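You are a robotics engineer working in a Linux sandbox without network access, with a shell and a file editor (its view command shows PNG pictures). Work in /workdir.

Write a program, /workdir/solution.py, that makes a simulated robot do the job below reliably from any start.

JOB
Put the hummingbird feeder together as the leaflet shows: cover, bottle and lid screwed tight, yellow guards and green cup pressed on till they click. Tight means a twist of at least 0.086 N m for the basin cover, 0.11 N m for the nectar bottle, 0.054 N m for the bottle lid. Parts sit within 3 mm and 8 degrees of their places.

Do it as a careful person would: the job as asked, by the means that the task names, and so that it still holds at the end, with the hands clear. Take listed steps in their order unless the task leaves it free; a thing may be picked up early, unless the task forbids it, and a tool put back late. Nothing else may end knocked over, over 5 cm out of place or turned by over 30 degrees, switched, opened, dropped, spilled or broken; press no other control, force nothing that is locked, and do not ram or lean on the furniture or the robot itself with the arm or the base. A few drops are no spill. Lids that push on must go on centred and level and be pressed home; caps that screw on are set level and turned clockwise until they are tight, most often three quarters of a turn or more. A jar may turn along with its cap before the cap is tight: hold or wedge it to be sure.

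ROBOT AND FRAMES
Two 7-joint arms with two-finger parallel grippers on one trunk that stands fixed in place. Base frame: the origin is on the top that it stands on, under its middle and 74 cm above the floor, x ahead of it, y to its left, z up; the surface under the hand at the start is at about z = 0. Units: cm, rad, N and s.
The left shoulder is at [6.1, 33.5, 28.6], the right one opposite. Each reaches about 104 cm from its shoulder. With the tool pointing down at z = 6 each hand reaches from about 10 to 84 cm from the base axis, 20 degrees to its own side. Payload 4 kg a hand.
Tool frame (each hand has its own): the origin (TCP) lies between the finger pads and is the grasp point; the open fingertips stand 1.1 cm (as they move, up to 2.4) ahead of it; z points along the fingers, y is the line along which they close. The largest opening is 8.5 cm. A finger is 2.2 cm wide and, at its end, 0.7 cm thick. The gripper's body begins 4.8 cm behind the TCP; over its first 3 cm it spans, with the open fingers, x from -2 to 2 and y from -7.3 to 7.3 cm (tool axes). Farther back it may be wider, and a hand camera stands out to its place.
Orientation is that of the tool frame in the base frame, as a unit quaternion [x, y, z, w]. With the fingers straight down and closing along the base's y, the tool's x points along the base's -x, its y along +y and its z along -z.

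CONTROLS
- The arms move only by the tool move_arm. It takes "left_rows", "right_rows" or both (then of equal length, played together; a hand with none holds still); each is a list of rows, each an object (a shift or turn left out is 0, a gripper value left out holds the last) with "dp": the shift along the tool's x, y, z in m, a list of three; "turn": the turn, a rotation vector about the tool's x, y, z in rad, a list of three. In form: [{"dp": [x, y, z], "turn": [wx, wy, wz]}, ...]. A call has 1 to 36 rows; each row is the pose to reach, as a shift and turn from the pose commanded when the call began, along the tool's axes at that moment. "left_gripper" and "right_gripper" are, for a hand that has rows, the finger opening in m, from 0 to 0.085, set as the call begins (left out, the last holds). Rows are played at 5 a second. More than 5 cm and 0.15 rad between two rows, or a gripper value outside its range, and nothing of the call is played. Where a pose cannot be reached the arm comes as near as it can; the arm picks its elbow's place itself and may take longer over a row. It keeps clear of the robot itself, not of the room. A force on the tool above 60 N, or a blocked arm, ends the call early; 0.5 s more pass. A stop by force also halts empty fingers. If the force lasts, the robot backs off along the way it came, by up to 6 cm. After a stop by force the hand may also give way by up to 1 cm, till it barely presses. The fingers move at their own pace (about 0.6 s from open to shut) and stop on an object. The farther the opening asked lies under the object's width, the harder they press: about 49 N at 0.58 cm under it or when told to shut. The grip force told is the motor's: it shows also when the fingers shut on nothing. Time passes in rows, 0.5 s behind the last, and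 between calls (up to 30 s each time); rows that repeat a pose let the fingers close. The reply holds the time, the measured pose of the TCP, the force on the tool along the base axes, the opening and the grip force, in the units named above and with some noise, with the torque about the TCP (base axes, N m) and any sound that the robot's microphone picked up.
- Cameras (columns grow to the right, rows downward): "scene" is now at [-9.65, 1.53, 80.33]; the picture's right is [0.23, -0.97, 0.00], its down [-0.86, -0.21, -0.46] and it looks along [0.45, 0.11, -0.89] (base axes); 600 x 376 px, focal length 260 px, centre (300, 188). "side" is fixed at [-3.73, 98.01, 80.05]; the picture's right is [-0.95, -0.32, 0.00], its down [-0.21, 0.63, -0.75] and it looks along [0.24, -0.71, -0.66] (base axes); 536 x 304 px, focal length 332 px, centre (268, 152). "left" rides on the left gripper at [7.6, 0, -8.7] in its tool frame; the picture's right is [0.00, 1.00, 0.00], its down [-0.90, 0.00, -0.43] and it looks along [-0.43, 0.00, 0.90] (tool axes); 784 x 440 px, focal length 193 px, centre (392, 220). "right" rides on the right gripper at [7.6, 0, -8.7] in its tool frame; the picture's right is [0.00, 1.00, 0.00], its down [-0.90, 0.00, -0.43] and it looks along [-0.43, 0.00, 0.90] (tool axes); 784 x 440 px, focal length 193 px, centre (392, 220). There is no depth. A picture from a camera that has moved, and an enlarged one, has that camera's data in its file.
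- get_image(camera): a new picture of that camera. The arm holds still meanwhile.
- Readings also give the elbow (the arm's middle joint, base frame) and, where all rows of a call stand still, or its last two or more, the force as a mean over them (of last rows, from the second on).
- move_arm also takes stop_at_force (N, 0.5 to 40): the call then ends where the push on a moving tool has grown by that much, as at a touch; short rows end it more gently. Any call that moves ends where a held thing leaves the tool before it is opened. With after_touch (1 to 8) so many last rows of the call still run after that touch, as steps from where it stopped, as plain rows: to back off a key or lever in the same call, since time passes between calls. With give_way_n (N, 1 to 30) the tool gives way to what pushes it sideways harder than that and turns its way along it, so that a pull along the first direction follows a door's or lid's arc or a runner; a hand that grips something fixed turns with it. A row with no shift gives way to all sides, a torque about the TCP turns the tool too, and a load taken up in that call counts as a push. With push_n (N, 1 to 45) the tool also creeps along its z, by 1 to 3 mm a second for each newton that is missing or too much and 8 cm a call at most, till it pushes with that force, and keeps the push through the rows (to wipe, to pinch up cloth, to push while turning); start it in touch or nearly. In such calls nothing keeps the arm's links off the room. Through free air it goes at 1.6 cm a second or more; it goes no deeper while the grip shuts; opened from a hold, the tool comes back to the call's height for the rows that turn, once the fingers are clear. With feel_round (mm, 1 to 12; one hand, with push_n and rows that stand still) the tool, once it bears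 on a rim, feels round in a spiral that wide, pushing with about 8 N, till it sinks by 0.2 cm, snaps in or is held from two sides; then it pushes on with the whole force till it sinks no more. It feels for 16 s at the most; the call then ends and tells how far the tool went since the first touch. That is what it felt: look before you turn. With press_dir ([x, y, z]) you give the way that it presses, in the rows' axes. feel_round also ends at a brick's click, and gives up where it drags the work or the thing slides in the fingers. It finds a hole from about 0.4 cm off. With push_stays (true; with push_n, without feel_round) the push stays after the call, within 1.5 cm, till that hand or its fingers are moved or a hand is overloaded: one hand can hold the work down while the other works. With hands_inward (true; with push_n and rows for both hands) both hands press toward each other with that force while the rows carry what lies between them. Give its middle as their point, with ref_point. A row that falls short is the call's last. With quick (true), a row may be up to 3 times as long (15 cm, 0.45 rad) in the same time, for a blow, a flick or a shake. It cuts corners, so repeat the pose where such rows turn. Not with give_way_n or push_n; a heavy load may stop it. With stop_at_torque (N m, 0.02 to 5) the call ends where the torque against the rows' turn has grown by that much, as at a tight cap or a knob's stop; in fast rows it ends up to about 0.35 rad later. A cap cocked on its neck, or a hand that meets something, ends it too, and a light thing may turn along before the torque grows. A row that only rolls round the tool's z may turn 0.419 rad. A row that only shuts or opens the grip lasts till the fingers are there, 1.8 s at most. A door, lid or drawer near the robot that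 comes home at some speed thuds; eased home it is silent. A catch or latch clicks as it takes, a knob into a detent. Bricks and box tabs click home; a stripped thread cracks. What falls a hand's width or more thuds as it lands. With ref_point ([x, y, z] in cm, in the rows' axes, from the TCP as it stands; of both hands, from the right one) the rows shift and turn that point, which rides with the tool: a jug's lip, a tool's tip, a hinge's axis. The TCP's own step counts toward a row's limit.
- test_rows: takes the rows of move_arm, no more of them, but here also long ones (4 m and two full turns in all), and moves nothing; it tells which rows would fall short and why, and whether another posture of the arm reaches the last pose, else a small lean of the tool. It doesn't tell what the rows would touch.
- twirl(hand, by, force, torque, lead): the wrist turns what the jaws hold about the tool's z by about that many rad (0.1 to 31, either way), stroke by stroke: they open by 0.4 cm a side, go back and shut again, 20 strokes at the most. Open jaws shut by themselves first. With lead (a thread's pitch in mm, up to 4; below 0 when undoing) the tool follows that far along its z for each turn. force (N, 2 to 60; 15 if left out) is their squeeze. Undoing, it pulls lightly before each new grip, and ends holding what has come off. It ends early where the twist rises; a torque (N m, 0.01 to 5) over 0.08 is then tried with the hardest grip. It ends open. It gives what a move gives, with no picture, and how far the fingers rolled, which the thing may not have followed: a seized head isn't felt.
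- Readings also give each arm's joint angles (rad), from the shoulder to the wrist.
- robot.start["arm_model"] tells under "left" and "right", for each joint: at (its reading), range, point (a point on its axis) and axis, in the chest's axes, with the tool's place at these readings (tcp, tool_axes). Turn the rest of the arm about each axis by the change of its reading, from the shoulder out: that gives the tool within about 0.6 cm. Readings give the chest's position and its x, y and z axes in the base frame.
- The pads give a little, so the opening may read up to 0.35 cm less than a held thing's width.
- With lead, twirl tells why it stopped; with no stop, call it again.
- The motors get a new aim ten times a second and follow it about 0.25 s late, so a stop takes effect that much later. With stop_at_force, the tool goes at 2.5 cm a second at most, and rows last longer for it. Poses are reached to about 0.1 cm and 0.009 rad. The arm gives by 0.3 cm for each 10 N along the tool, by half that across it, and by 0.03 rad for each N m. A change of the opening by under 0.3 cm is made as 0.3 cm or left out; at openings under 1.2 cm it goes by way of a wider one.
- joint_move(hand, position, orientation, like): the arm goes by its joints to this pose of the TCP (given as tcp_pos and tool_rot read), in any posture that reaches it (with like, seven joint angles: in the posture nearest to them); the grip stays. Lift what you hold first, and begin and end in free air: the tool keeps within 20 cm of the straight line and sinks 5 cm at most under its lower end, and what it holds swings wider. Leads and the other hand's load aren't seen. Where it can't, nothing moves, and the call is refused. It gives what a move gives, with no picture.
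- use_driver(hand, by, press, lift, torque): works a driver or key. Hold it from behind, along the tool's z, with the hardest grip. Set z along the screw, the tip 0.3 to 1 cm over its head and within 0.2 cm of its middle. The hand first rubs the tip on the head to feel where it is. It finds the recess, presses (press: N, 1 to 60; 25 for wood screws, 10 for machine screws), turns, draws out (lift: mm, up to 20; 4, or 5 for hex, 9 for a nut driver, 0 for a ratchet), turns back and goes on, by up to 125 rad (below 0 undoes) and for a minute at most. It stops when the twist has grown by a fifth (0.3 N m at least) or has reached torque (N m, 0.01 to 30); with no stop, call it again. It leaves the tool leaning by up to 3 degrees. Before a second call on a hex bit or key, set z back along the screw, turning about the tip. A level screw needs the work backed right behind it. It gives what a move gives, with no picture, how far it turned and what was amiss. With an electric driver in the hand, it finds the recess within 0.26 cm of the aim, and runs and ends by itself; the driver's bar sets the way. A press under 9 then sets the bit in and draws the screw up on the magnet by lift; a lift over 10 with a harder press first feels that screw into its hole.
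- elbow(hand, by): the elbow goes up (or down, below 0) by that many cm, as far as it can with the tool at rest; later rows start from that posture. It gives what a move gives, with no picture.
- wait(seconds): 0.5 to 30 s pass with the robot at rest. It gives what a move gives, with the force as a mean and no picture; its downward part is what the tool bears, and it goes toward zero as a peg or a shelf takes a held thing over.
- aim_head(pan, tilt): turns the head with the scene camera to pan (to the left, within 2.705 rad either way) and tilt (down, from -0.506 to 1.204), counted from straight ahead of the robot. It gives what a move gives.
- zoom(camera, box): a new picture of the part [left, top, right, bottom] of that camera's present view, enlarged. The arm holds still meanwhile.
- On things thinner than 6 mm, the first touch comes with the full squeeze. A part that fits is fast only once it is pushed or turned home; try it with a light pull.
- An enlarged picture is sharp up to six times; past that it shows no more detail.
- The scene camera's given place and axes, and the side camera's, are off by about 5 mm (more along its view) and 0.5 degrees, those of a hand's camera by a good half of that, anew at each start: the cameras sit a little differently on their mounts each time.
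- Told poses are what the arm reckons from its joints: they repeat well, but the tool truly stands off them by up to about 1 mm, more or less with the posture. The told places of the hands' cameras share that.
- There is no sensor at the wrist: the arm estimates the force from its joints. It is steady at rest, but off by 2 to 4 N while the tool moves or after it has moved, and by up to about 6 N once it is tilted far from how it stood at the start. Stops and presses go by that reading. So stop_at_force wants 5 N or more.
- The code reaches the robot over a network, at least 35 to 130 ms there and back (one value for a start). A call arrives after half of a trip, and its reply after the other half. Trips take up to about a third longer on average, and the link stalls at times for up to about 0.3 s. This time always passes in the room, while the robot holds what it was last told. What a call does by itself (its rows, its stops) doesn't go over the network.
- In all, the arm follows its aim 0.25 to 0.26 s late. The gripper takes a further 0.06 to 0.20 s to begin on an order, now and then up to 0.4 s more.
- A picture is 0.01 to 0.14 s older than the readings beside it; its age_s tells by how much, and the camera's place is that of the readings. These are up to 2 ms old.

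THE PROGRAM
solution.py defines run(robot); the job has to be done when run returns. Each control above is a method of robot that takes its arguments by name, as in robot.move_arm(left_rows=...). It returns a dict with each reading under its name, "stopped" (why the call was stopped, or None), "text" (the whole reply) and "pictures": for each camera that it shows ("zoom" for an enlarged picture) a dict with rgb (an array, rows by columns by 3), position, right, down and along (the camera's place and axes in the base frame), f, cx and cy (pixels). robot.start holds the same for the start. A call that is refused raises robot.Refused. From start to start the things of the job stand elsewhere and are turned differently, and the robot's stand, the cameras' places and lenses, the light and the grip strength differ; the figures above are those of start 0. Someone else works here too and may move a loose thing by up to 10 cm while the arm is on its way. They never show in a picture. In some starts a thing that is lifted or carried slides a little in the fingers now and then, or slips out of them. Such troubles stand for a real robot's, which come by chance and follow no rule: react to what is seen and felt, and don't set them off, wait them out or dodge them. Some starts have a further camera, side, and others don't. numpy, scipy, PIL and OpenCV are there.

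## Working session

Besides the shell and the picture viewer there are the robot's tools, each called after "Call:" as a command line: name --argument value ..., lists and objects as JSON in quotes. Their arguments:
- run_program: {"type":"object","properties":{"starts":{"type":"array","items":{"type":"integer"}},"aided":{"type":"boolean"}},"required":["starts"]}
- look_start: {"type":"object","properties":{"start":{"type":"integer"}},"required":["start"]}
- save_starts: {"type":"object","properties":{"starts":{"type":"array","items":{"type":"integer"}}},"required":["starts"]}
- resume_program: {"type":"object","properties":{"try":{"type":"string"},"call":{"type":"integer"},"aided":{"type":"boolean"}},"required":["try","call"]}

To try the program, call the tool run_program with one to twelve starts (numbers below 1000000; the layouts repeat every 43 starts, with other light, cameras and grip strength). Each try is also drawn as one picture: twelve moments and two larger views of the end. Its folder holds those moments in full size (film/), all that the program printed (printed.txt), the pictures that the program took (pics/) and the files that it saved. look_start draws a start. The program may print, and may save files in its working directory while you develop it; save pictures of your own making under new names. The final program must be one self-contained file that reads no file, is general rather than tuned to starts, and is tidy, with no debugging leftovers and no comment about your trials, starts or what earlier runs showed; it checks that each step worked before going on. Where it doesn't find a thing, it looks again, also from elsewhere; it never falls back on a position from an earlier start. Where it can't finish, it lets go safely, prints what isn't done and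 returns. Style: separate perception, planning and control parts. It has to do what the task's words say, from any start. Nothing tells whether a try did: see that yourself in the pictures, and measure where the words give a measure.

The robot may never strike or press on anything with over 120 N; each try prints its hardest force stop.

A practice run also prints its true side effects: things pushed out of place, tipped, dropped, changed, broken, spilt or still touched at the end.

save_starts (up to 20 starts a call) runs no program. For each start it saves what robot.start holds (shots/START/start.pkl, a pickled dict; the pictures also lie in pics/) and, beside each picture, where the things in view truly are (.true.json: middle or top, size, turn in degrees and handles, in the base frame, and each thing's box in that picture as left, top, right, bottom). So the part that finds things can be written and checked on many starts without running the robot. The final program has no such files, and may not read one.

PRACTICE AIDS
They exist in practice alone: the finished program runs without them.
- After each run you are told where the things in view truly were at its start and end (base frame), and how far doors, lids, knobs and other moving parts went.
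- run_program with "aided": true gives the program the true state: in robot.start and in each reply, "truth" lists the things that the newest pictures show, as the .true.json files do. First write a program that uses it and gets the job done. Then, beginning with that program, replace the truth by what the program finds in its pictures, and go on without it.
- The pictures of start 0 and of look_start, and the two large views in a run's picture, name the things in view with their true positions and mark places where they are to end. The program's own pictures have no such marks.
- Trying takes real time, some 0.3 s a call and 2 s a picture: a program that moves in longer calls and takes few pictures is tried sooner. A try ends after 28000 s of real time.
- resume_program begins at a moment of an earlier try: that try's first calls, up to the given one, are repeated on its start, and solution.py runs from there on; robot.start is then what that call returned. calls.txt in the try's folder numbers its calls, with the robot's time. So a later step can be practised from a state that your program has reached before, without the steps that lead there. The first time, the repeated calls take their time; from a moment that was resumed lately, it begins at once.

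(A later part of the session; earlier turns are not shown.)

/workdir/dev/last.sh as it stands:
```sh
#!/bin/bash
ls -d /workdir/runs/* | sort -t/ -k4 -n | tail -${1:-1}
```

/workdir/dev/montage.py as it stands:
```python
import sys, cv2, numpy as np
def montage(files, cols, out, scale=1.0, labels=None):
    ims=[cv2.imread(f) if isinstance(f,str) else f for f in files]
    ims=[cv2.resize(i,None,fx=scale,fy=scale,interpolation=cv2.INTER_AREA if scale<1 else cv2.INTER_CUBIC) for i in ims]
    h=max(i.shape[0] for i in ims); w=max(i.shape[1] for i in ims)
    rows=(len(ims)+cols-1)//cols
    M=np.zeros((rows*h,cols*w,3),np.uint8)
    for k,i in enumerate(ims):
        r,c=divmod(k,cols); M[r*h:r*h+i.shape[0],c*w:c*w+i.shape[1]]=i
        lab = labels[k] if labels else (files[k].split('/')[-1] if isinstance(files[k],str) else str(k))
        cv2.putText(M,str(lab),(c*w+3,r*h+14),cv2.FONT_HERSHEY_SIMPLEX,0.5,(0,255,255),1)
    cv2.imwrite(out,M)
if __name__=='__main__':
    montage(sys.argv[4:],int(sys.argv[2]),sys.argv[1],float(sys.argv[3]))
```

Call:
run_program --starts '[24]'

```text
start 24: the program ran to its end; ended at 85 s after 40 calls; force stops 0; side effects: none; picture: runs/017_start24/film.png
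truly, at the start (base frame, cm): feeder basin middle [36.4, 7.4, 1.7], turned -43.0 degrees; perch ring middle [51.4, 21.6, 0.5], turned 55.0 degrees; port flower middle [28.4, 13.4, 0.4], turned 107.0 degrees; port flower middle [32.9, 23.2, 0.4], turned 46.0 degrees; port flower middle [24.6, 4.4, 0.4], turned -82.0 degrees; port flower middle [8.2, -17.7, 0.4], turned 92.0 degrees; seal ring middle [41.1, -4.2, 1.5], turned -126.0 degrees; basin cover middle [43.1, 47.6, 1.5], turned 60.0 degrees; bee guard middle [28.3, 20.6, 0.7], turned 47.0 degrees; bee guard middle [13.1, -1.8, 0.7], turned 72.0 degrees; bee guard middle [1.8, 13.7, 0.7], turned 144.0 degrees; bee guard middle [21.6, 16.2, 0.7], turned 117.0 degrees; nectar bottle middle [15.1, -9.5, 2.6], turned -55.0 degrees; bottle lid middle [-4.5, -16.7, 1.2], turned -176.0 degrees; ant moat middle [10.9, 13.4, 2.4], turned 167.0 degrees; drying block middle [41.1, -4.2, 0.7], turned -126.0 degrees
truly, at the end (base frame, cm): feeder basin middle [36.4, 7.4, 1.7], turned -43.0 degrees; perch ring middle [51.4, 21.6, 0.5], turned 55.0 degrees; port flower middle [28.4, 13.4, 0.4], turned 107.0 degrees; port flower middle [32.9, 23.2, 0.4], turned 46.0 degrees; port flower middle [24.6, 4.4, 0.4], turned -82.0 degrees; port flower middle [8.2, -17.7, 0.4], turned 92.0 degrees; seal ring middle [41.1, -4.2, 1.5], turned -126.0 degrees; basin cover middle [43.1, 47.6, 1.5], turned 60.0 degrees; bee guard middle [28.3, 20.6, 0.7], turned 47.0 degrees; bee guard middle [13.1, -1.8, 0.7], turned 72.0 degrees; bee guard middle [1.8, 13.7, 0.7], turned 144.0 degrees; nectar bottle middle [15.1, -9.5, 2.6], turned -55.0 degrees; bottle lid middle [-4.5, -16.7, 1.2], turned -176.0 degrees; ant moat middle [10.9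, 13.4, 2.4], turned 167.0 degrees; drying block middle [41.1, -4.2, 0.7], turned -126.0 degrees; leaflet middle [71.2, 10.7, 13.3], turned -135.0 degrees
[[  6.    33.    15.77]
 [  6.    33.53  28.6 ]
 [  6.    34.18  49.64]
 [  5.99  33.54  70.68]
 [  5.99  32.91  91.52]
 [  5.99  32.89 102.12]
 [  6.    32.87 118.87]] [-1.  1.  1.  1.  1.  1.  1.] [ 1.  1. -1.  1. -1.  1. -1.] [[ -1.    -0.     0.     6.  ]
 [  0.    -1.     0.    32.88]
 [  0.     0.     1.   133.07]
 [  0.     0.     0.     1.  ]]
left dq 2.62 dist 43.0 dt 8.3 qerr [ 0.05  0.    0.08 -0.   -0.02  0.01  0.01] fkerr [-0.01  0.01 -0.01]
right dq 2.42 dist 40.0 dt 7.7 qerr [-0.03  0.01 -0.04 -0.01  0.02  0.01 -0.  ] fkerr [-0.03  0.01  0.03]
right dq 1.05 dist 50.0 dt 3.5 qerr [ 0.    0.   -0.   -0.    0.   -0.   -0.01] fkerr [0.03 0.03 0.04]
right dq 0.33 dist 17.0 dt 1.8 qerr [-0.01 -0.   -0.01 -0.    0.    0.   -0.  ] fkerr [ 0.06 -0.01  0.07]
right dq 0.33 dist 17.0 dt 1.7 qerr [-0.02  0.01 -0.02 -0.01  0.01  0.01 -0.01] fkerr [0.04 0.08 0.03]
[[-0.04, 0.02, 0.09], [-0.09, -0.07, -0.07], [0.08, 0.05, -0.0], [-0.04, -0.01, -0.01], [-0.03, -0.0, 0.0], [0.03, -0.0, 0.0], [0.03, -0.0, 0.0], [0.0, -0.05, 0.0], [0.0, 0.05, 0.0], [0.04, -0.01, -0.0], [-0.01, 0.0, -0.02], [0.0, 0.0, 0.01], [-0.03, -0.02, 0.05], [0.01, 0.04, -0.01]]
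right dq 2.3 dist 1.0 dt 7.5 qerr [ 0.02 -0.    0.04  0.   -0.02 -0.    0.01] fkerr [-0.04 -0.03 -0.01]
[1.079, 0.449, 0.414, 1.6, -0.194, 1.134, 0.777] [15.3, -16.99, 66.4]
[1.33, 0.517, 0.813, 1.611, -0.394, 1.187, -0.639] [11.82, -12.6, 64.91]
[1.52, 0.665, 1.213, 1.618, -0.637, 1.311, -2.009] [8.3, -6.59, 61.3]
[1.321, 0.515, 0.803, 1.609, -0.391, 1.187, -0.632] [11.89, -12.69, 65.02]
[1.066, 0.445, 0.398, 1.604, -0.185, 1.127, 0.773] [15.41, -17.2, 66.5]
[0.827, 0.433, 0.044, 1.592, -0.021, 1.115, 2.224] [18.4, -20.28, 66.77]
right dq 2.22 dist 50.0 dt 7.1 qerr [ 0.04  0.    0.05 -0.01 -0.01  0.01  0.01] fkerr [-0.03  0.05  0.01]
left dq 2.21 dist 59.0 dt 7.0 qerr [ 0.02 -0.    0.02  0.   -0.01 -0.    0.  ] fkerr [0.   0.05 0.01]
[0.571, 0.461, -0.339, 1.583, 0.164, 1.126, -0.745] [21.91, 23.49, 66.41]
[0.318, 0.546, -0.752, 1.574, 0.393, 1.173, 0.654] [26.72, 27.0, 64.81]
[0.14, 0.716, -1.159, 1.566, 0.672, 1.307, 2.007] [33.0, 30.1, 60.71]
[0.319, 0.548, -0.749, 1.571, 0.391, 1.178, 0.649] [26.71, 26.89, 64.71]
[0.576, 0.463, -0.332, 1.574, 0.159, 1.133, -0.749] [21.91, 23.39, 66.3]
[0.81, 0.431, 0.019, 1.595, -0.01, 1.112, -2.192] [18.52, 20.59, 66.78]
```

```bash
cd /workdir; R=$(dev/last.sh); head -14 $R/printed.txt; python3 dev/montage.py view/m.png 3 0.8 $(ls $R/pics/*.png|tail -5)
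```

```text
[[  6.    33.    15.77]
 [  6.    33.53  28.6 ]
 [  6.    34.18  49.64]
 [  5.99  33.54  70.68]
 [  5.99  32.91  91.52]
 [  5.99  32.89 102.12]
 [  6.    32.87 118.87]] [-1.  1.  1.  1.  1.  1.  1.] [ 1.  1. -1.  1. -1.  1. -1.] [[ -1.    -0.     0.     6.  ]
 [  0.    -1.     0.    32.88]
 [  0.     0.     1.   133.07]
 [  0.     0.     0.     1.  ]]
left dq 2.62 dist 43.0 dt 8.3 qerr [ 0.05  0.    0.08 -0.   -0.02  0.01  0.01] fkerr [-0.01  0.01 -0.01]
right dq 2.42 dist 40.0 dt 7.7 qerr [-0.03  0.01 -0.04 -0.01  0.02  0.01 -0.  ] fkerr [-0.03  0.01  0.03]
right dq 1.05 dist 50.0 dt 3.5 qerr [ 0.    0.   -0.   -0.    0.   -0.   -0.01] fkerr [0.03 0.03 0.04]
right dq 0.33 dist 17.0 dt 1.8 qerr [-0.01 -0.   -0.01 -0.    0.    0.   -0.  ] fkerr [ 0.06 -0.01  0.07]
```

View /workdir/view/m.png

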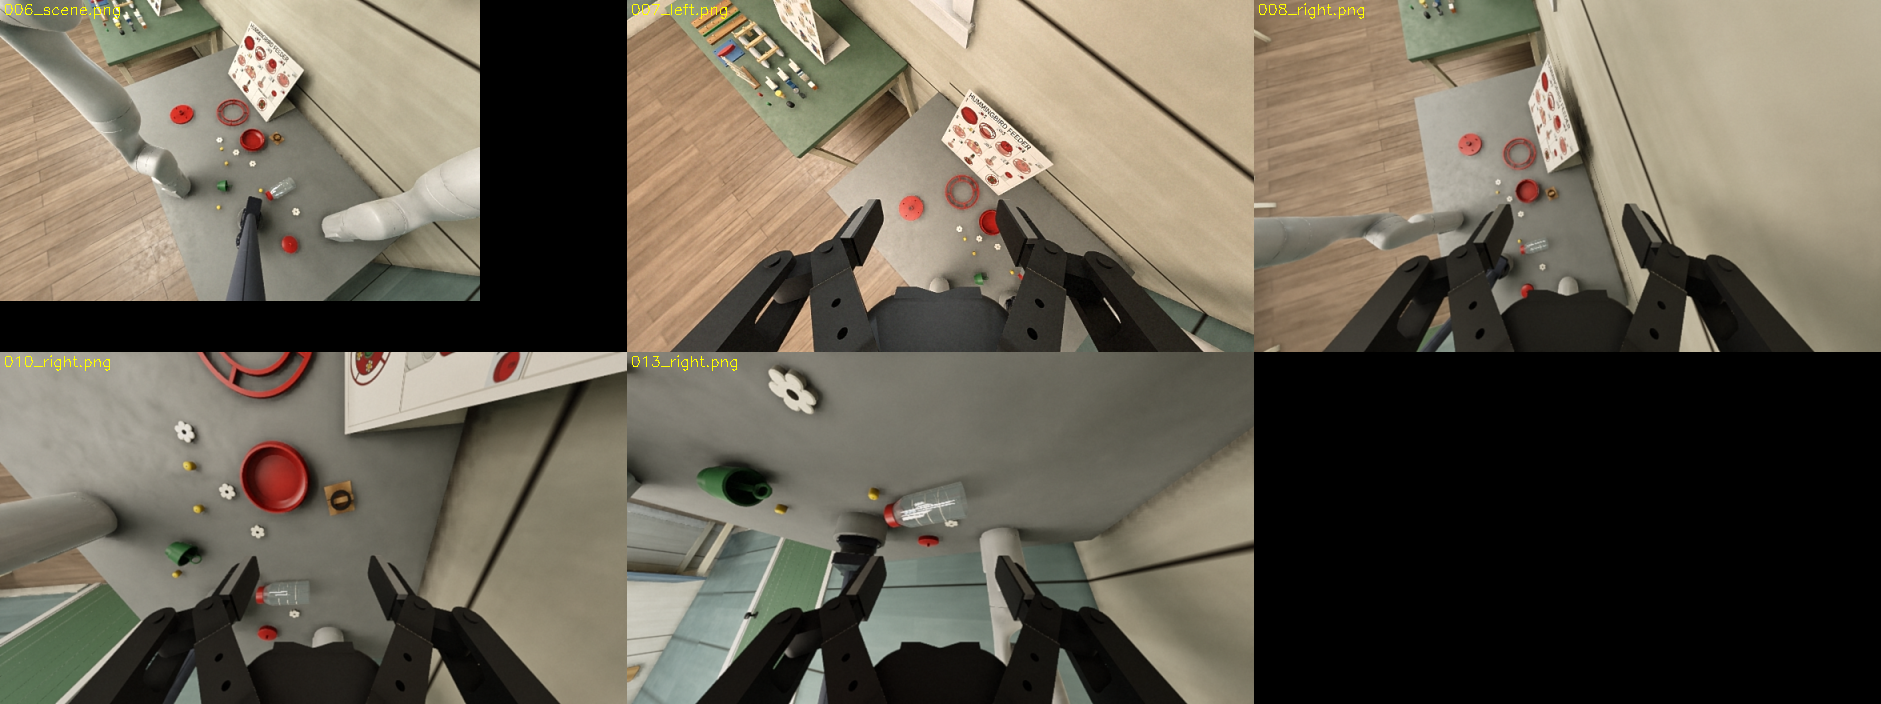

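```bash
cd /workdir && ls -la . src dev && cat src/10_geometry.py src/40_kin.py dev/build.sh
```

```text
.:
total 60
drwxr-xr-x 10 agent agent 4096 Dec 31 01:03 .
drwxr-xr-x 22 root  root  4096 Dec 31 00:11 ..
drwxr-xr-x  2 agent agent 4096 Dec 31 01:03 __pycache__
drwxr-xr-x  2 agent agent 4096 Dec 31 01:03 dev
drwxr-xr-x  2 agent agent 4096 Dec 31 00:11 pics
drwxr-xr-x 16 agent agent 4096 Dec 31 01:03 runs
drwxr-xr-x 45 agent agent 4096 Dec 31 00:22 shots
-rw-r--r--  1 agent agent 8815 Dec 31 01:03 solution.py
drwxr-xr-x  2 agent agent 4096 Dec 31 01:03 src
drwxr-xr-x  3 agent agent 4096 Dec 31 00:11 start0
drwxr-xr-x  2 agent agent 4096 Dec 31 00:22 view

dev:
total 52
drwxr-xr-x  2 agent agent 4096 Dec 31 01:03 .
drwxr-xr-x 10 agent agent 4096 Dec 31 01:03 ..
-rwxr-xr-x  1 agent agent  192 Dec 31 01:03 build.sh
-rw-r--r--  1 agent agent 2214 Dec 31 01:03 e_kin.py
-rwxr-xr-x  1 agent agent   68 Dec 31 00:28 last.sh
-rw-r--r--  1 agent agent 1820 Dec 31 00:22 layouts.py
-rw-r--r--  1 agent agent  834 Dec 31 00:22 montage.py
-rw-r--r--  1 agent agent  785 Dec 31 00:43 per.py
-rw-r--r--  1 agent agent 1229 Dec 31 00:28 pic.py
-rw-r--r--  1 agent agent 6599 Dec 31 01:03 sol.py
-rw-r--r--  1 agent agent 4430 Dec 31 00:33 x_base.py

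src:
total 20
drwxr-xr-x  2 agent agent 4096 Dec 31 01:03 .
drwxr-xr-x 10 agent agent 4096 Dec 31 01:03 ..
-rw-r--r--  1 agent agent 2271 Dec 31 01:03 10_geometry.py
-rw-r--r--  1 agent agent 4328 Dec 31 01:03 40_kin.py
"""Assembles the hummingbird feeder in the order of its leaflet.

Units are cm, rad and N. A pose is a 4 x 4 matrix in the robot's base frame.
A part's own frame has its origin in the middle of its underside and z along its axis.
"""
from dataclasses import dataclass, field

import cv2
import numpy as np
from scipy.optimize import least_squares
from scipy.spatial import ConvexHull
from scipy.spatial.transform import Rotation

HANDS = ("left", "right")
UP = np.array([0.0, 0.0, 1.0])


# ======================================================================================
# Geometry
# ======================================================================================

def norm(v):
    return np.linalg.norm(v, axis=-1)


def unit(v):
    v = np.asarray(v, float)
    return v / np.maximum(norm(v)[..., None], 1e-12)


def wrap(angle, period=2 * np.pi):
    return (angle + period / 2) % period - period / 2


def heading(angle):
    return np.array([np.cos(angle), np.sin(angle), 0.0])


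def azimuth(v):
    return np.arctan2(v[..., 1], v[..., 0])


def shift(x=0.0, y=0.0, z=0.0):
    pose = np.eye(4)
    pose[:3, 3] = x, y, z
    return pose


def turn(x=0.0, y=0.0, z=0.0):
    """A pure rotation, given as a rotation vector."""
    pose = np.eye(4)
    pose[:3, :3] = Rotation.from_rotvec([x, y, z]).as_matrix()
    return pose


def inverse(pose):
    return np.linalg.inv(pose)


def apply(pose, points):
    """Points moved by a pose, or by each of a stack of poses."""
    return points @ np.swapaxes(pose[..., :3, :3], -1, -2) + pose[..., None, :3, 3]


def rotation_vector(pose):
    return Rotation.from_matrix(pose[..., :3, :3]).as_rotvec()


def tilt_of(pose):
    return np.arccos(np.clip(pose[2, 2], -1, 1))


def yaw_of(pose):
    return azimuth(pose[:3, 0])


def standing(place, yaw=0.0, z=0.0):
    return shift(place[0], place[1], z) @ turn(z=yaw)


def pointing_down(place, yaw, lean=0.0):
    """Tool pose with the camera's side toward yaw; a lean lays the wrist over toward that side."""
    return shift(*place) @ turn(z=yaw) @ turn(y=lean) @ turn(x=np.pi)


def segment_distance(points, a, b):
    along = np.clip((points - a) @ (b - a) / max((b - a) @ (b - a), 1e-9), 0, 1)
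    return norm(points - a - along[..., None] * (b - a))


# ======================================================================================
# Planning: arm kinematics
# ======================================================================================

def spin(axis, angles):
    """Rotation matrices about one axis for a vector of angles."""
    k = np.cross(np.eye(3), axis)
    return np.eye(3) + np.sin(angles)[:, None, None] * k + (1 - np.cos(angles))[:, None, None] * (k @ k)


class Kinematics:
    """Forward and inverse kinematics of one arm, for many postures at once."""

    def __init__(self, model, chest):
        self.limits = np.array(model["range"])
        self.axes, self.points = np.zeros((7, 3)), np.zeros((7, 3))
        undo = chest
        for i, reading in enumerate(model["at"]):
            self.axes[i] = unit(undo[:3, :3] @ model["axis"][i])
            self.points[i] = apply(undo, np.array([model["point"][i]]))[0]
            undo = shift(*self.points[i]) @ turn(*(-reading * self.axes[i])) @ shift(*-self.points[i]) @ undo
        tool = shift(*model["tcp"])
        tool[:3, :3] = Rotation.from_matrix(np.transpose(model["tool_axes"])).as_matrix()
        self.tool = undo @ tool
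        self.signs = np.sign(self.axes.sum(axis=1))
        self.shoulder = np.append(self.points[0, :2], self.points[1, 2])
        self.upper, self.fore, self.hand = np.diff([*self.points[[1, 3, 5], 2], self.tool[2, 3]])

    def forward(self, q):
        """Tool poses, and the points and axes of the joints, for postures q (n x 7)."""
        q = np.atleast_2d(q)
        rot, move = np.tile(np.eye(3), (len(q), 1, 1)), np.zeros((len(q), 3))
        points, axes = [], []
        for i in range(7):
            points.append(rot @ self.points[i] + move)
            axes.append(rot @ self.axes[i])
            rot = rot @ spin(self.axes[i], q[:, i])
            move = points[-1] - rot @ self.points[i]
        carried = np.tile(np.eye(4), (len(q), 1, 1))
        carried[:, :3, :3], carried[:, :3, 3] = rot, move
        return carried @ self.tool, np.stack(points, 1), np.stack(axes, 1)

    def seed(self, poses, swivel):
        """Closed-form postures of an arm without link offsets; swivel is the third joint."""
        y, z = np.eye(3)[1:]
        wrist = poses[:, :3, 3] - self.hand * poses[:, :3, 2] - self.shoulder
        cosine = (norm(wrist) ** 2 - self.upper ** 2 - self.fore ** 2) / (2 * self.upper * self.fore)
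        q4 = np.arccos(np.clip(cosine, -0.95, 0.985))
        q3 = np.broadcast_to(swivel, q4.shape)
        out = self.fore * np.sin(q4)
        side = np.clip(out * np.sin(q3) / np.maximum(norm(wrist[:, :2]), 1e-6), -1, 1)
        q1 = azimuth(wrist) - np.arcsin(side)
        q2 = (np.arctan2(norm(wrist[:, :2]) * np.sqrt(1 - side ** 2), wrist[:, 2])
              - np.arctan2(out * np.cos(q3), self.upper + self.fore * np.cos(q4)))
        forearm = spin(z, q1) @ spin(y, q2) @ spin(z, q3) @ spin(y, q4)
        rest = np.swapaxes(forearm, 1, 2) @ poses[:, :3, :3] @ self.tool[:3, :3].T
        q5 = azimuth(rest[:, :, 2])
        bend = np.where(np.abs(q5) > 0.6 * np.pi, -1, 1)
        q5 = np.where(bend < 0, wrap(q5 + np.pi), q5)
        q6 = bend * np.arccos(np.clip(rest[:, 2, 2], -1, 1))
        q7 = azimuth((np.swapaxes(spin(z, q5) @ spin(y, q6), 1, 2) @ rest)[:, :, 0])
        return wrap(np.stack([q1, q2, q3, q4, q5, q6, q7], 1) * self.signs)

    def refine(self, q, poses, rounds=5):
        """Postures near q that reach the poses with the third joint kept, and whether they do."""
        q = np.array(q, float)
        for left in range(rounds, -1, -1):
            tools, points, axes = self.forward(q)
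            slew = rotation_vector(poses[:, :3, :3] @ np.swapaxes(tools[:, :3, :3], 1, 2))
            error = np.hstack([poses[:, :3, 3] - tools[:, :3, 3], 30 * slew])
            if not left:
                return q, norm(error) < 0.15
            jac = np.concatenate([np.cross(axes, tools[:, None, :3, 3] - points), 30 * axes], 2)
            jac[:, 2] = 0
            step = jac @ np.linalg.solve(np.swapaxes(jac, 1, 2) @ jac + 0.3 * np.eye(6), error[..., None])
            q += np.clip(step[..., 0], -0.3, 0.3)

    def slack(self, q):
        """How far the postures are from the nearest joint limit."""
        return np.minimum(q - self.limits[:, 0], self.limits[:, 1] - q).min(axis=-1)


#!/bin/bash
cd /workdir; cat src/*.py > solution.py; cp solution.py dev/sol.py
if [ -n "$1" ]; then printf '\n\n' >> solution.py; cat "$@" >> solution.py; fi
python3 -m py_compile solution.py
```

```bash
cd /workdir && cat dev/x_base.py dev/pic.py dev/layouts.py dev/e_kin.py dev/per.py dev/montage.py; nproc; free -g; python3 -c "import sys,cv2,scipy,numpy;print(sys.version,cv2.__version__,scipy.__version__,numpy.__version__)"
```

```text
import numpy as np, pickle
from scipy.spatial.transform import Rotation as Rot
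def unit(v):
    v=np.asarray(v,float); return v/np.linalg.norm(v)
def down(yaw, tilt=0.0):
    """tool z down; camera side (tool x) points along yaw; tilt>0 leans the fingers away from camera side"""
    x=np.array([np.cos(yaw),np.sin(yaw),0]); z=np.array([0,0,-1.0]); y=np.cross(z,x)
    R=np.column_stack([x,y,z])
    return R@Rot.from_rotvec([0,-tilt,0]).as_matrix()
class B:
    def __init__(s,robot): s.r=robot; s.last=robot.start; s.log=[]
    def call(s,name,**k):
        r=getattr(s.r,name)(**k); s.last={**s.last,**r}; return r
    def pose(s,h): return np.array(s.last[h+'_tcp_pos']), Rot.from_quat(s.last[h+'_tool_rot']).as_matrix()
    def move(s,h,p,R=None,step=4.0,grip=None,hold=0,**k):
        while True:
            p0,R0=s.pose(h)
            if R is None: R=R0
            d=R0.T@(np.asarray(p)-p0); w=Rot.from_matrix(R0.T@R).as_rotvec()
            n=max(1,int(np.ceil(max(np.linalg.norm(d)/step,np.linalg.norm(w)/0.13))))
            rows=[{'dp':list(d*i/n/100),'turn':list(w*i/n)} for i in range(1,min(n,36-hold)+1)]
            rows+=[rows[-1]]*hold
            a={h+'_rows':rows}
            if grip is not None: a[h+'_gripper']=grip/100
            r=s.call('move_arm',**a,**k)
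            if r['stopped'] and 'as was asked' not in r['stopped']: print('STOP',r['stopped'])
            if n<=36-hold or r['stopped']: return r
    def grip(s,h,w,n=4):
        return s.call('move_arm',**{h+'_rows':[{}]*n,h+'_gripper':w/100})
    def pic(s,cam): 
        return s.call('get_image',camera=cam)['pictures'][cam]
    def campose(s,h):
        p,R=s.pose(h); c=p+R@[7.6,0,-8.7]
        return dict(position=c,right=R@[0,1,0],down=R@[-.9026,0,-.4305],along=R@[-.4305,0,.9026],f=193,cx=392,cy=220)
    def zoom(s,h,pt,size,cam=None):
        c=cam or s.campose(h); d=np.asarray(pt)-c['position']; z=d@c['along']
        u=c['cx']+c['f']*d@c['right']/z; v=c['cy']+c['f']*d@c['down']/z; r=c['f']*size/2/z
        W,H=2*c['cx'],2*c['cy']
        box=[int(max(0,u-r)),int(max(0,v-r)),int(min(W,u+r)),int(min(H,v+r))]
        return s.call('zoom',camera=h,box=box)['pictures']['zoom']
    def things(s,name): return [t for t in s.last.get('truth',[]) if t['name']==name]
def lookpose(pt,yaw,elev,dist,px=110):
    """tool pose so that camera sees pt at row px, from azimuth yaw and elevation elev"""
    off=np.arctan((220-px)/193.0)-np.arctan2(.4305,.9026)
    tilt=(np.pi/2-elev)+off
    R=down(yaw,tilt)
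    c=np.asarray(pt)+dist*np.array([np.cos(yaw)*np.cos(elev),np.sin(yaw)*np.cos(elev),np.sin(elev)])
    return c-R@[7.6,0,-8.7],R
def ext(w): return 2.4-(5.715-np.sqrt(5.715**2-(w/2-0.55)**2))
def frame(z,x):
    z=unit(z); x=unit(np.asarray(x,float)-z*(z@np.asarray(x,float))); return np.column_stack([x,np.cross(z,x),z])
def jm(b,h,p,R,like=None):
    k={} if like is None else {'like':list(like)}
    return b.call('joint_move',hand=h,position=[float(v) for v in p],orientation=list(Rot.from_matrix(R).as_quat()),**k)
def st(b,h,tag=''):
    l=b.last; print(tag,'t',l['t'],'p',l[h+'_tcp_pos'],'F',l[h+'_ft_force'],'T',l[h+'_torque'],'w',l[h+'_grip_width'],'g',l[h+'_grasp_force'],l['stopped'])
def tr(b,*names):
    for t in b.last.get('truth',[]):
        if t['name'] in names: print('   truth',{k:v for k,v in t.items() if k not in('size','box')})
def extra(r):
    skip=('t:','left_','right_','chest','head')
    print('   ',' | '.join(l for l in r['text'].split('\n') if not l.startswith(skip)))
def find(b,h,name,near=None):
    b.pic(h); c=b.things(name)
    if near is not None: c.sort(key=lambda t:np.linalg.norm(np.array(t['centre'][:2])-np.array(near)[:2]))
    return np.array(c[0]['centre'])*[1,1,0], c[0]
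def tr(b,*names):
    print('    ',' ; '.join('%s %s y%s t%s z%s'%(t['name'].split()[-1],t['centre'],t['yaw'],t['tilt'],t['foot_top_z'])+''.join(' %s=%s'%(k,v) for k,v in t.items() if k not in('name','centre','yaw','tilt','foot_top_z','size','box')) for t in b.last.get('truth',[]) if t['name'] in names))
def st(b,h,tag=''):
    l=b.last; print(tag,'t',l['t'],'p',l[h+'_tcp_pos'],'F',l[h+'_ft_force'],'T',l[h+'_torque'],'w',l[h+'_grip_width'],'g',l[h+'_grasp_force'],'j7',l[h+'_joint angles'][6])
def extra(r):
    skip=('t:','left_','right_','chest','head','left joints allow','right joints allow')
    s=' | '.join(l for l in r['text'].split('\n') if not l.startswith(skip))
    if s: print('    >>',s)
import json, cv2, numpy as np
def load(path):
    path=path.replace('.png','').replace('.json','')
    p={k:(np.array(v) if isinstance(v,list) else v) for k,v in json.load(open(path+'.json')).items()}
    p['rgb']=cv2.imread(path+'.png')[:,:,::-1].copy()
    return p
def proj(p,X):
    d=np.asarray(X,float)-p['position']; z=d@p['along']
    return np.stack([p['cx']+p['f']*(d@p['right'])/z, p['cy']+p['f']*(d@p['down'])/z],-1)
def rect(p,o,u,v,ur,vr,S,grid=1.0):
    a=np.arange(ur[0],ur[1],1/S); b=np.arange(vr[1],vr[0],-1/S)
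    X=np.array(o)+a[None,:,None]*np.array(u)+b[:,None,None]*np.array(v)
    m=proj(p,X).astype(np.float32)-0.5
    im=cv2.remap(p['rgb'],m[...,0],m[...,1],cv2.INTER_CUBIC)[:,:,::-1].copy()
    im=(255*(im/255.)**0.75).astype(np.uint8)
    ov=im.copy()
    for g in np.arange(np.ceil(ur[0]/grid)*grid,ur[1],grid):
        x=int(round((g-ur[0])*S)); cv2.line(ov,(x,0),(x,im.shape[0]),(255,255,0),1); cv2.putText(im,'%g'%g,(x+1,im.shape[0]-3),0,0.4,(255,0,0),1)
    for g in np.arange(np.ceil(vr[0]/grid)*grid,vr[1],grid):
        y=int(round((vr[1]-g)*S)); cv2.line(ov,(0,y),(im.shape[1],y),(255,255,0),1); cv2.putText(im,'%g'%g,(1,y-2),0,0.4,(255,0,0),1)
    return cv2.addWeighted(im,0.75,ov,0.25,0)
import json,glob,pickle,numpy as np,cv2,sys
sys.path.insert(0,'dev')
from montage import montage
def truth(s):
    things=[]
    for f in glob.glob(f'shots/{s}/pics/*.true.json'):
        for t in json.load(open(f))['things']:
            if not any(u['name']==t['name'] and np.allclose(u['centre'],t['centre'],atol=0.2) for u in things): things.append(t)
    return things
if __name__=='__main__':
    ims=[]
    col={'feeder basin':(0,0,255),'perch ring':(0,0,160),'basin cover':(80,80,255),'port flower':(255,255,255),'bee guard':(0,255,255),'seal ring':(0,0,0),'nectar bottle':(255,200,100),'bottle lid':(200,0,255),'ant moat':(0,200,0),'drying block':(50,120,180),'leaflet':(220,220,220)}
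    S=2.2
    for s in range(43):
        im=np.full((260,330,3),90,np.uint8)
        P=lambda x,y:(int(165-y*S),int(235-x*S))
        for t in truth(s):
            c=t['centre']; 
            if t['name']=='leaflet':
                a=np.radians(t['yaw']); u=np.array([np.cos(a),np.sin(a)]); v=np.array([-u[1],u[0]])
                pts=[np.array(c[:2])+i*u*t['size'][0]/2+j*v*t['size'][1]/2 for i,j in((1,1),(1,-1),(-1,-1),(-1,1))]
                cv2.polylines(im,[np.array([P(*p) for p in pts])],True,col['leaflet'],1)
            else:
                r=t['size'][0]/2 if t['name']!='nectar bottle' else 6
                cv2.circle(im,P(*c[:2]),max(2,int(r*S)),col.get(t['name'],(255,0,255)),-1 if t['name'] not in('perch ring','nectar bottle') else 2)
        for y in (33,0,-33): cv2.circle(im,P(6 if y else 0,y),int(5*S),(160,160,160),1)
        ims.append(im)
        print(s,len(truth(s)),[ (t['name'],t['centre'],t['tilt']) for t in truth(s) if t['name'] in('feeder basin','basin cover','perch ring')], sorted(set(t['name'] for t in truth(s))-set(col)))
    montage(ims,6,'view/m.png',1.0,labels=list(range(43)))
def run(robot):
    import pickle
    s=robot.start; chest=shift(*s['chest position']); K={h:Kinematics(s['arm_model'][h],chest) for h in HANDS}
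    L={'r':s}
    def call(n,**k):
        r=getattr(robot,n)(**k); L['r']={**L['r'],**r}; return r
    def pose(h):
        T=shift(*L['r'][h+'_tcp_pos']); T[:3,:3]=Rotation.from_quat(L['r'][h+'_tool_rot']).as_matrix(); return T
    def jm(h,q):
        T=K[h].forward(q)[0][0]; t0=L['r']['t']; q0=np.array(L['r'][h+'_joint angles'])
        r=call('joint_move',hand=h,position=list(T[:3,3]),orientation=list(Rotation.from_matrix(T[:3,:3]).as_quat()),like=list(q))
        print(h,'dq',np.abs(q-q0).max().round(2),'dist',np.round(norm(K[h].forward(q0)[0][0,:3,3]-T[:3,3])),'dt',round(r['t']-t0,1),'qerr',np.round(r[h+'_joint angles']-q,2),'fkerr',np.round(K[h].forward(r[h+'_joint angles'])[0][0,:3,3]-r[h+'_tcp_pos'],2))
    def ik(h,T,sw=0.): 
        q,ok=K[h].refine(K[h].seed(T[None],sw),T[None]); assert ok[0]; return q[0]
    print(K['left'].points.round(2),K['left'].signs,K['right'].signs,K['left'].tool.round(2))
    for h,a in(('left',0.0),('right',0.5)): jm(h,K[h].signs*np.array([a,0.1,0,0.55,0,1.9,0]))
    call('aim_head',pan=0.25,tilt=1.1); call('get_image',camera='scene'); call('get_image',camera='left'); call('get_image',camera='right')
    h='right'
    jm(h,ik(h,pointing_down([38,0,22],0.7))); call('get_image',camera=h)
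    jm(h,ik(h,pointing_down([25,-8,14],0.4,0.7))); call('get_image',camera=h)
    jm(h,ik(h,pointing_down([38,0,22],0.7)))
    out=[]
    for d in ([0,0,2],[0,0,-2],[.03,0,0],[.03,0,0],[.03,0,0],[-.03,0,0],[-.03,0,0],[0,.05,0],[0,-.05,0],[0,0,1],[0,0,0],[0,0,0],[1,0,0],[-1,0,0]):
        T0=pose(h); call('move_arm',right_rows=[{'dp':list(np.array(d)/100)}]*2); out.append((np.round((inverse(T0)@pose(h))[:3,3]-d,2)).tolist())
    print(out)
    for hh in ('right','left'):
        if hh=='left': jm('right',K['right'].signs*np.array([.5,0.1,0,0.55,0,1.9,0]))
        q=ik(hh,pointing_down([38,0,22],0.7)); q[6]=-2.2*K[hh].signs[6]; jm(hh,q)
        for sg in (1,1,1,-1,-1,-1):
            call('move_arm',**{hh+'_rows':[{'turn':[0,0,sg*0.2*k]} for k in range(1,9)]}); print(L['r'][hh+'_joint angles'],L['r'][hh+'_elbow'])
import numpy as np, cv2
from scipy.optimize import least_squares
from scipy.spatial.transform import Rotation as Rot
def rotm(w): return Rot.from_rotvec(w).as_matrix()
class View:
    def __init__(s,p):
        s.rgb=p['rgb']; s.c=np.array(p['position'],float); s.R=np.column_stack([p['right'],p['down'],p['along']]); s.f=p['f']; s.pp=np.array([p['cx'],p['cy']])-0.5
    def project(s,X,mount=np.zeros(6)):
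        d=((X-s.c)@s.R-mount[:3])@rotm(mount[3:])
        return s.pp+s.f*d[...,:2]/d[...,2:]
def circle(r,z,n=48,c=(0,0)):
    a=np.arange(n)*2*np.pi/n
    return np.column_stack([c[0]+r*np.cos(a),c[1]+r*np.sin(a),np.full(n,z)])
def sample(img,uv):
    uv=np.asarray(uv,np.float32)
    return cv2.remap(img,uv[...,0],uv[...,1],cv2.INTER_LINEAR,borderMode=cv2.BORDER_REPLICATE)
import sys, cv2, numpy as np
def montage(files, cols, out, scale=1.0, labels=None):
    ims=[cv2.imread(f) if isinstance(f,str) else f for f in files]
    ims=[cv2.resize(i,None,fx=scale,fy=scale,interpolation=cv2.INTER_AREA if scale<1 else cv2.INTER_CUBIC) for i in ims]
    h=max(i.shape[0] for i in ims); w=max(i.shape[1] for i in ims)
    rows=(len(ims)+cols-1)//cols
    M=np.zeros((rows*h,cols*w,3),np.uint8)
    for k,i in enumerate(ims):
        r,c=divmod(k,cols); M[r*h:r*h+i.shape[0],c*w:c*w+i.shape[1]]=i
        lab = labels[k] if labels else (files[k].split('/')[-1] if isinstance(files[k],str) else str(k))
        cv2.putText(M,str(lab),(c*w+3,r*h+14),cv2.FONT_HERSHEY_SIMPLEX,0.5,(0,255,255),1)
    cv2.imwrite(out,M)
if __name__=='__main__':
    montage(sys.argv[4:],int(sys.argv[2]),sys.argv[1],float(sys.argv[3]))
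2
               total        used        free      shared  buff/cache   available
Mem:               3           0           3           0           0           3
Swap:              0           0           0
3.13.15 (main, Aug  5 2026, 12:25:43) [GCC 15.3.0] 4.12.0 1.16.1 2.3.5
```

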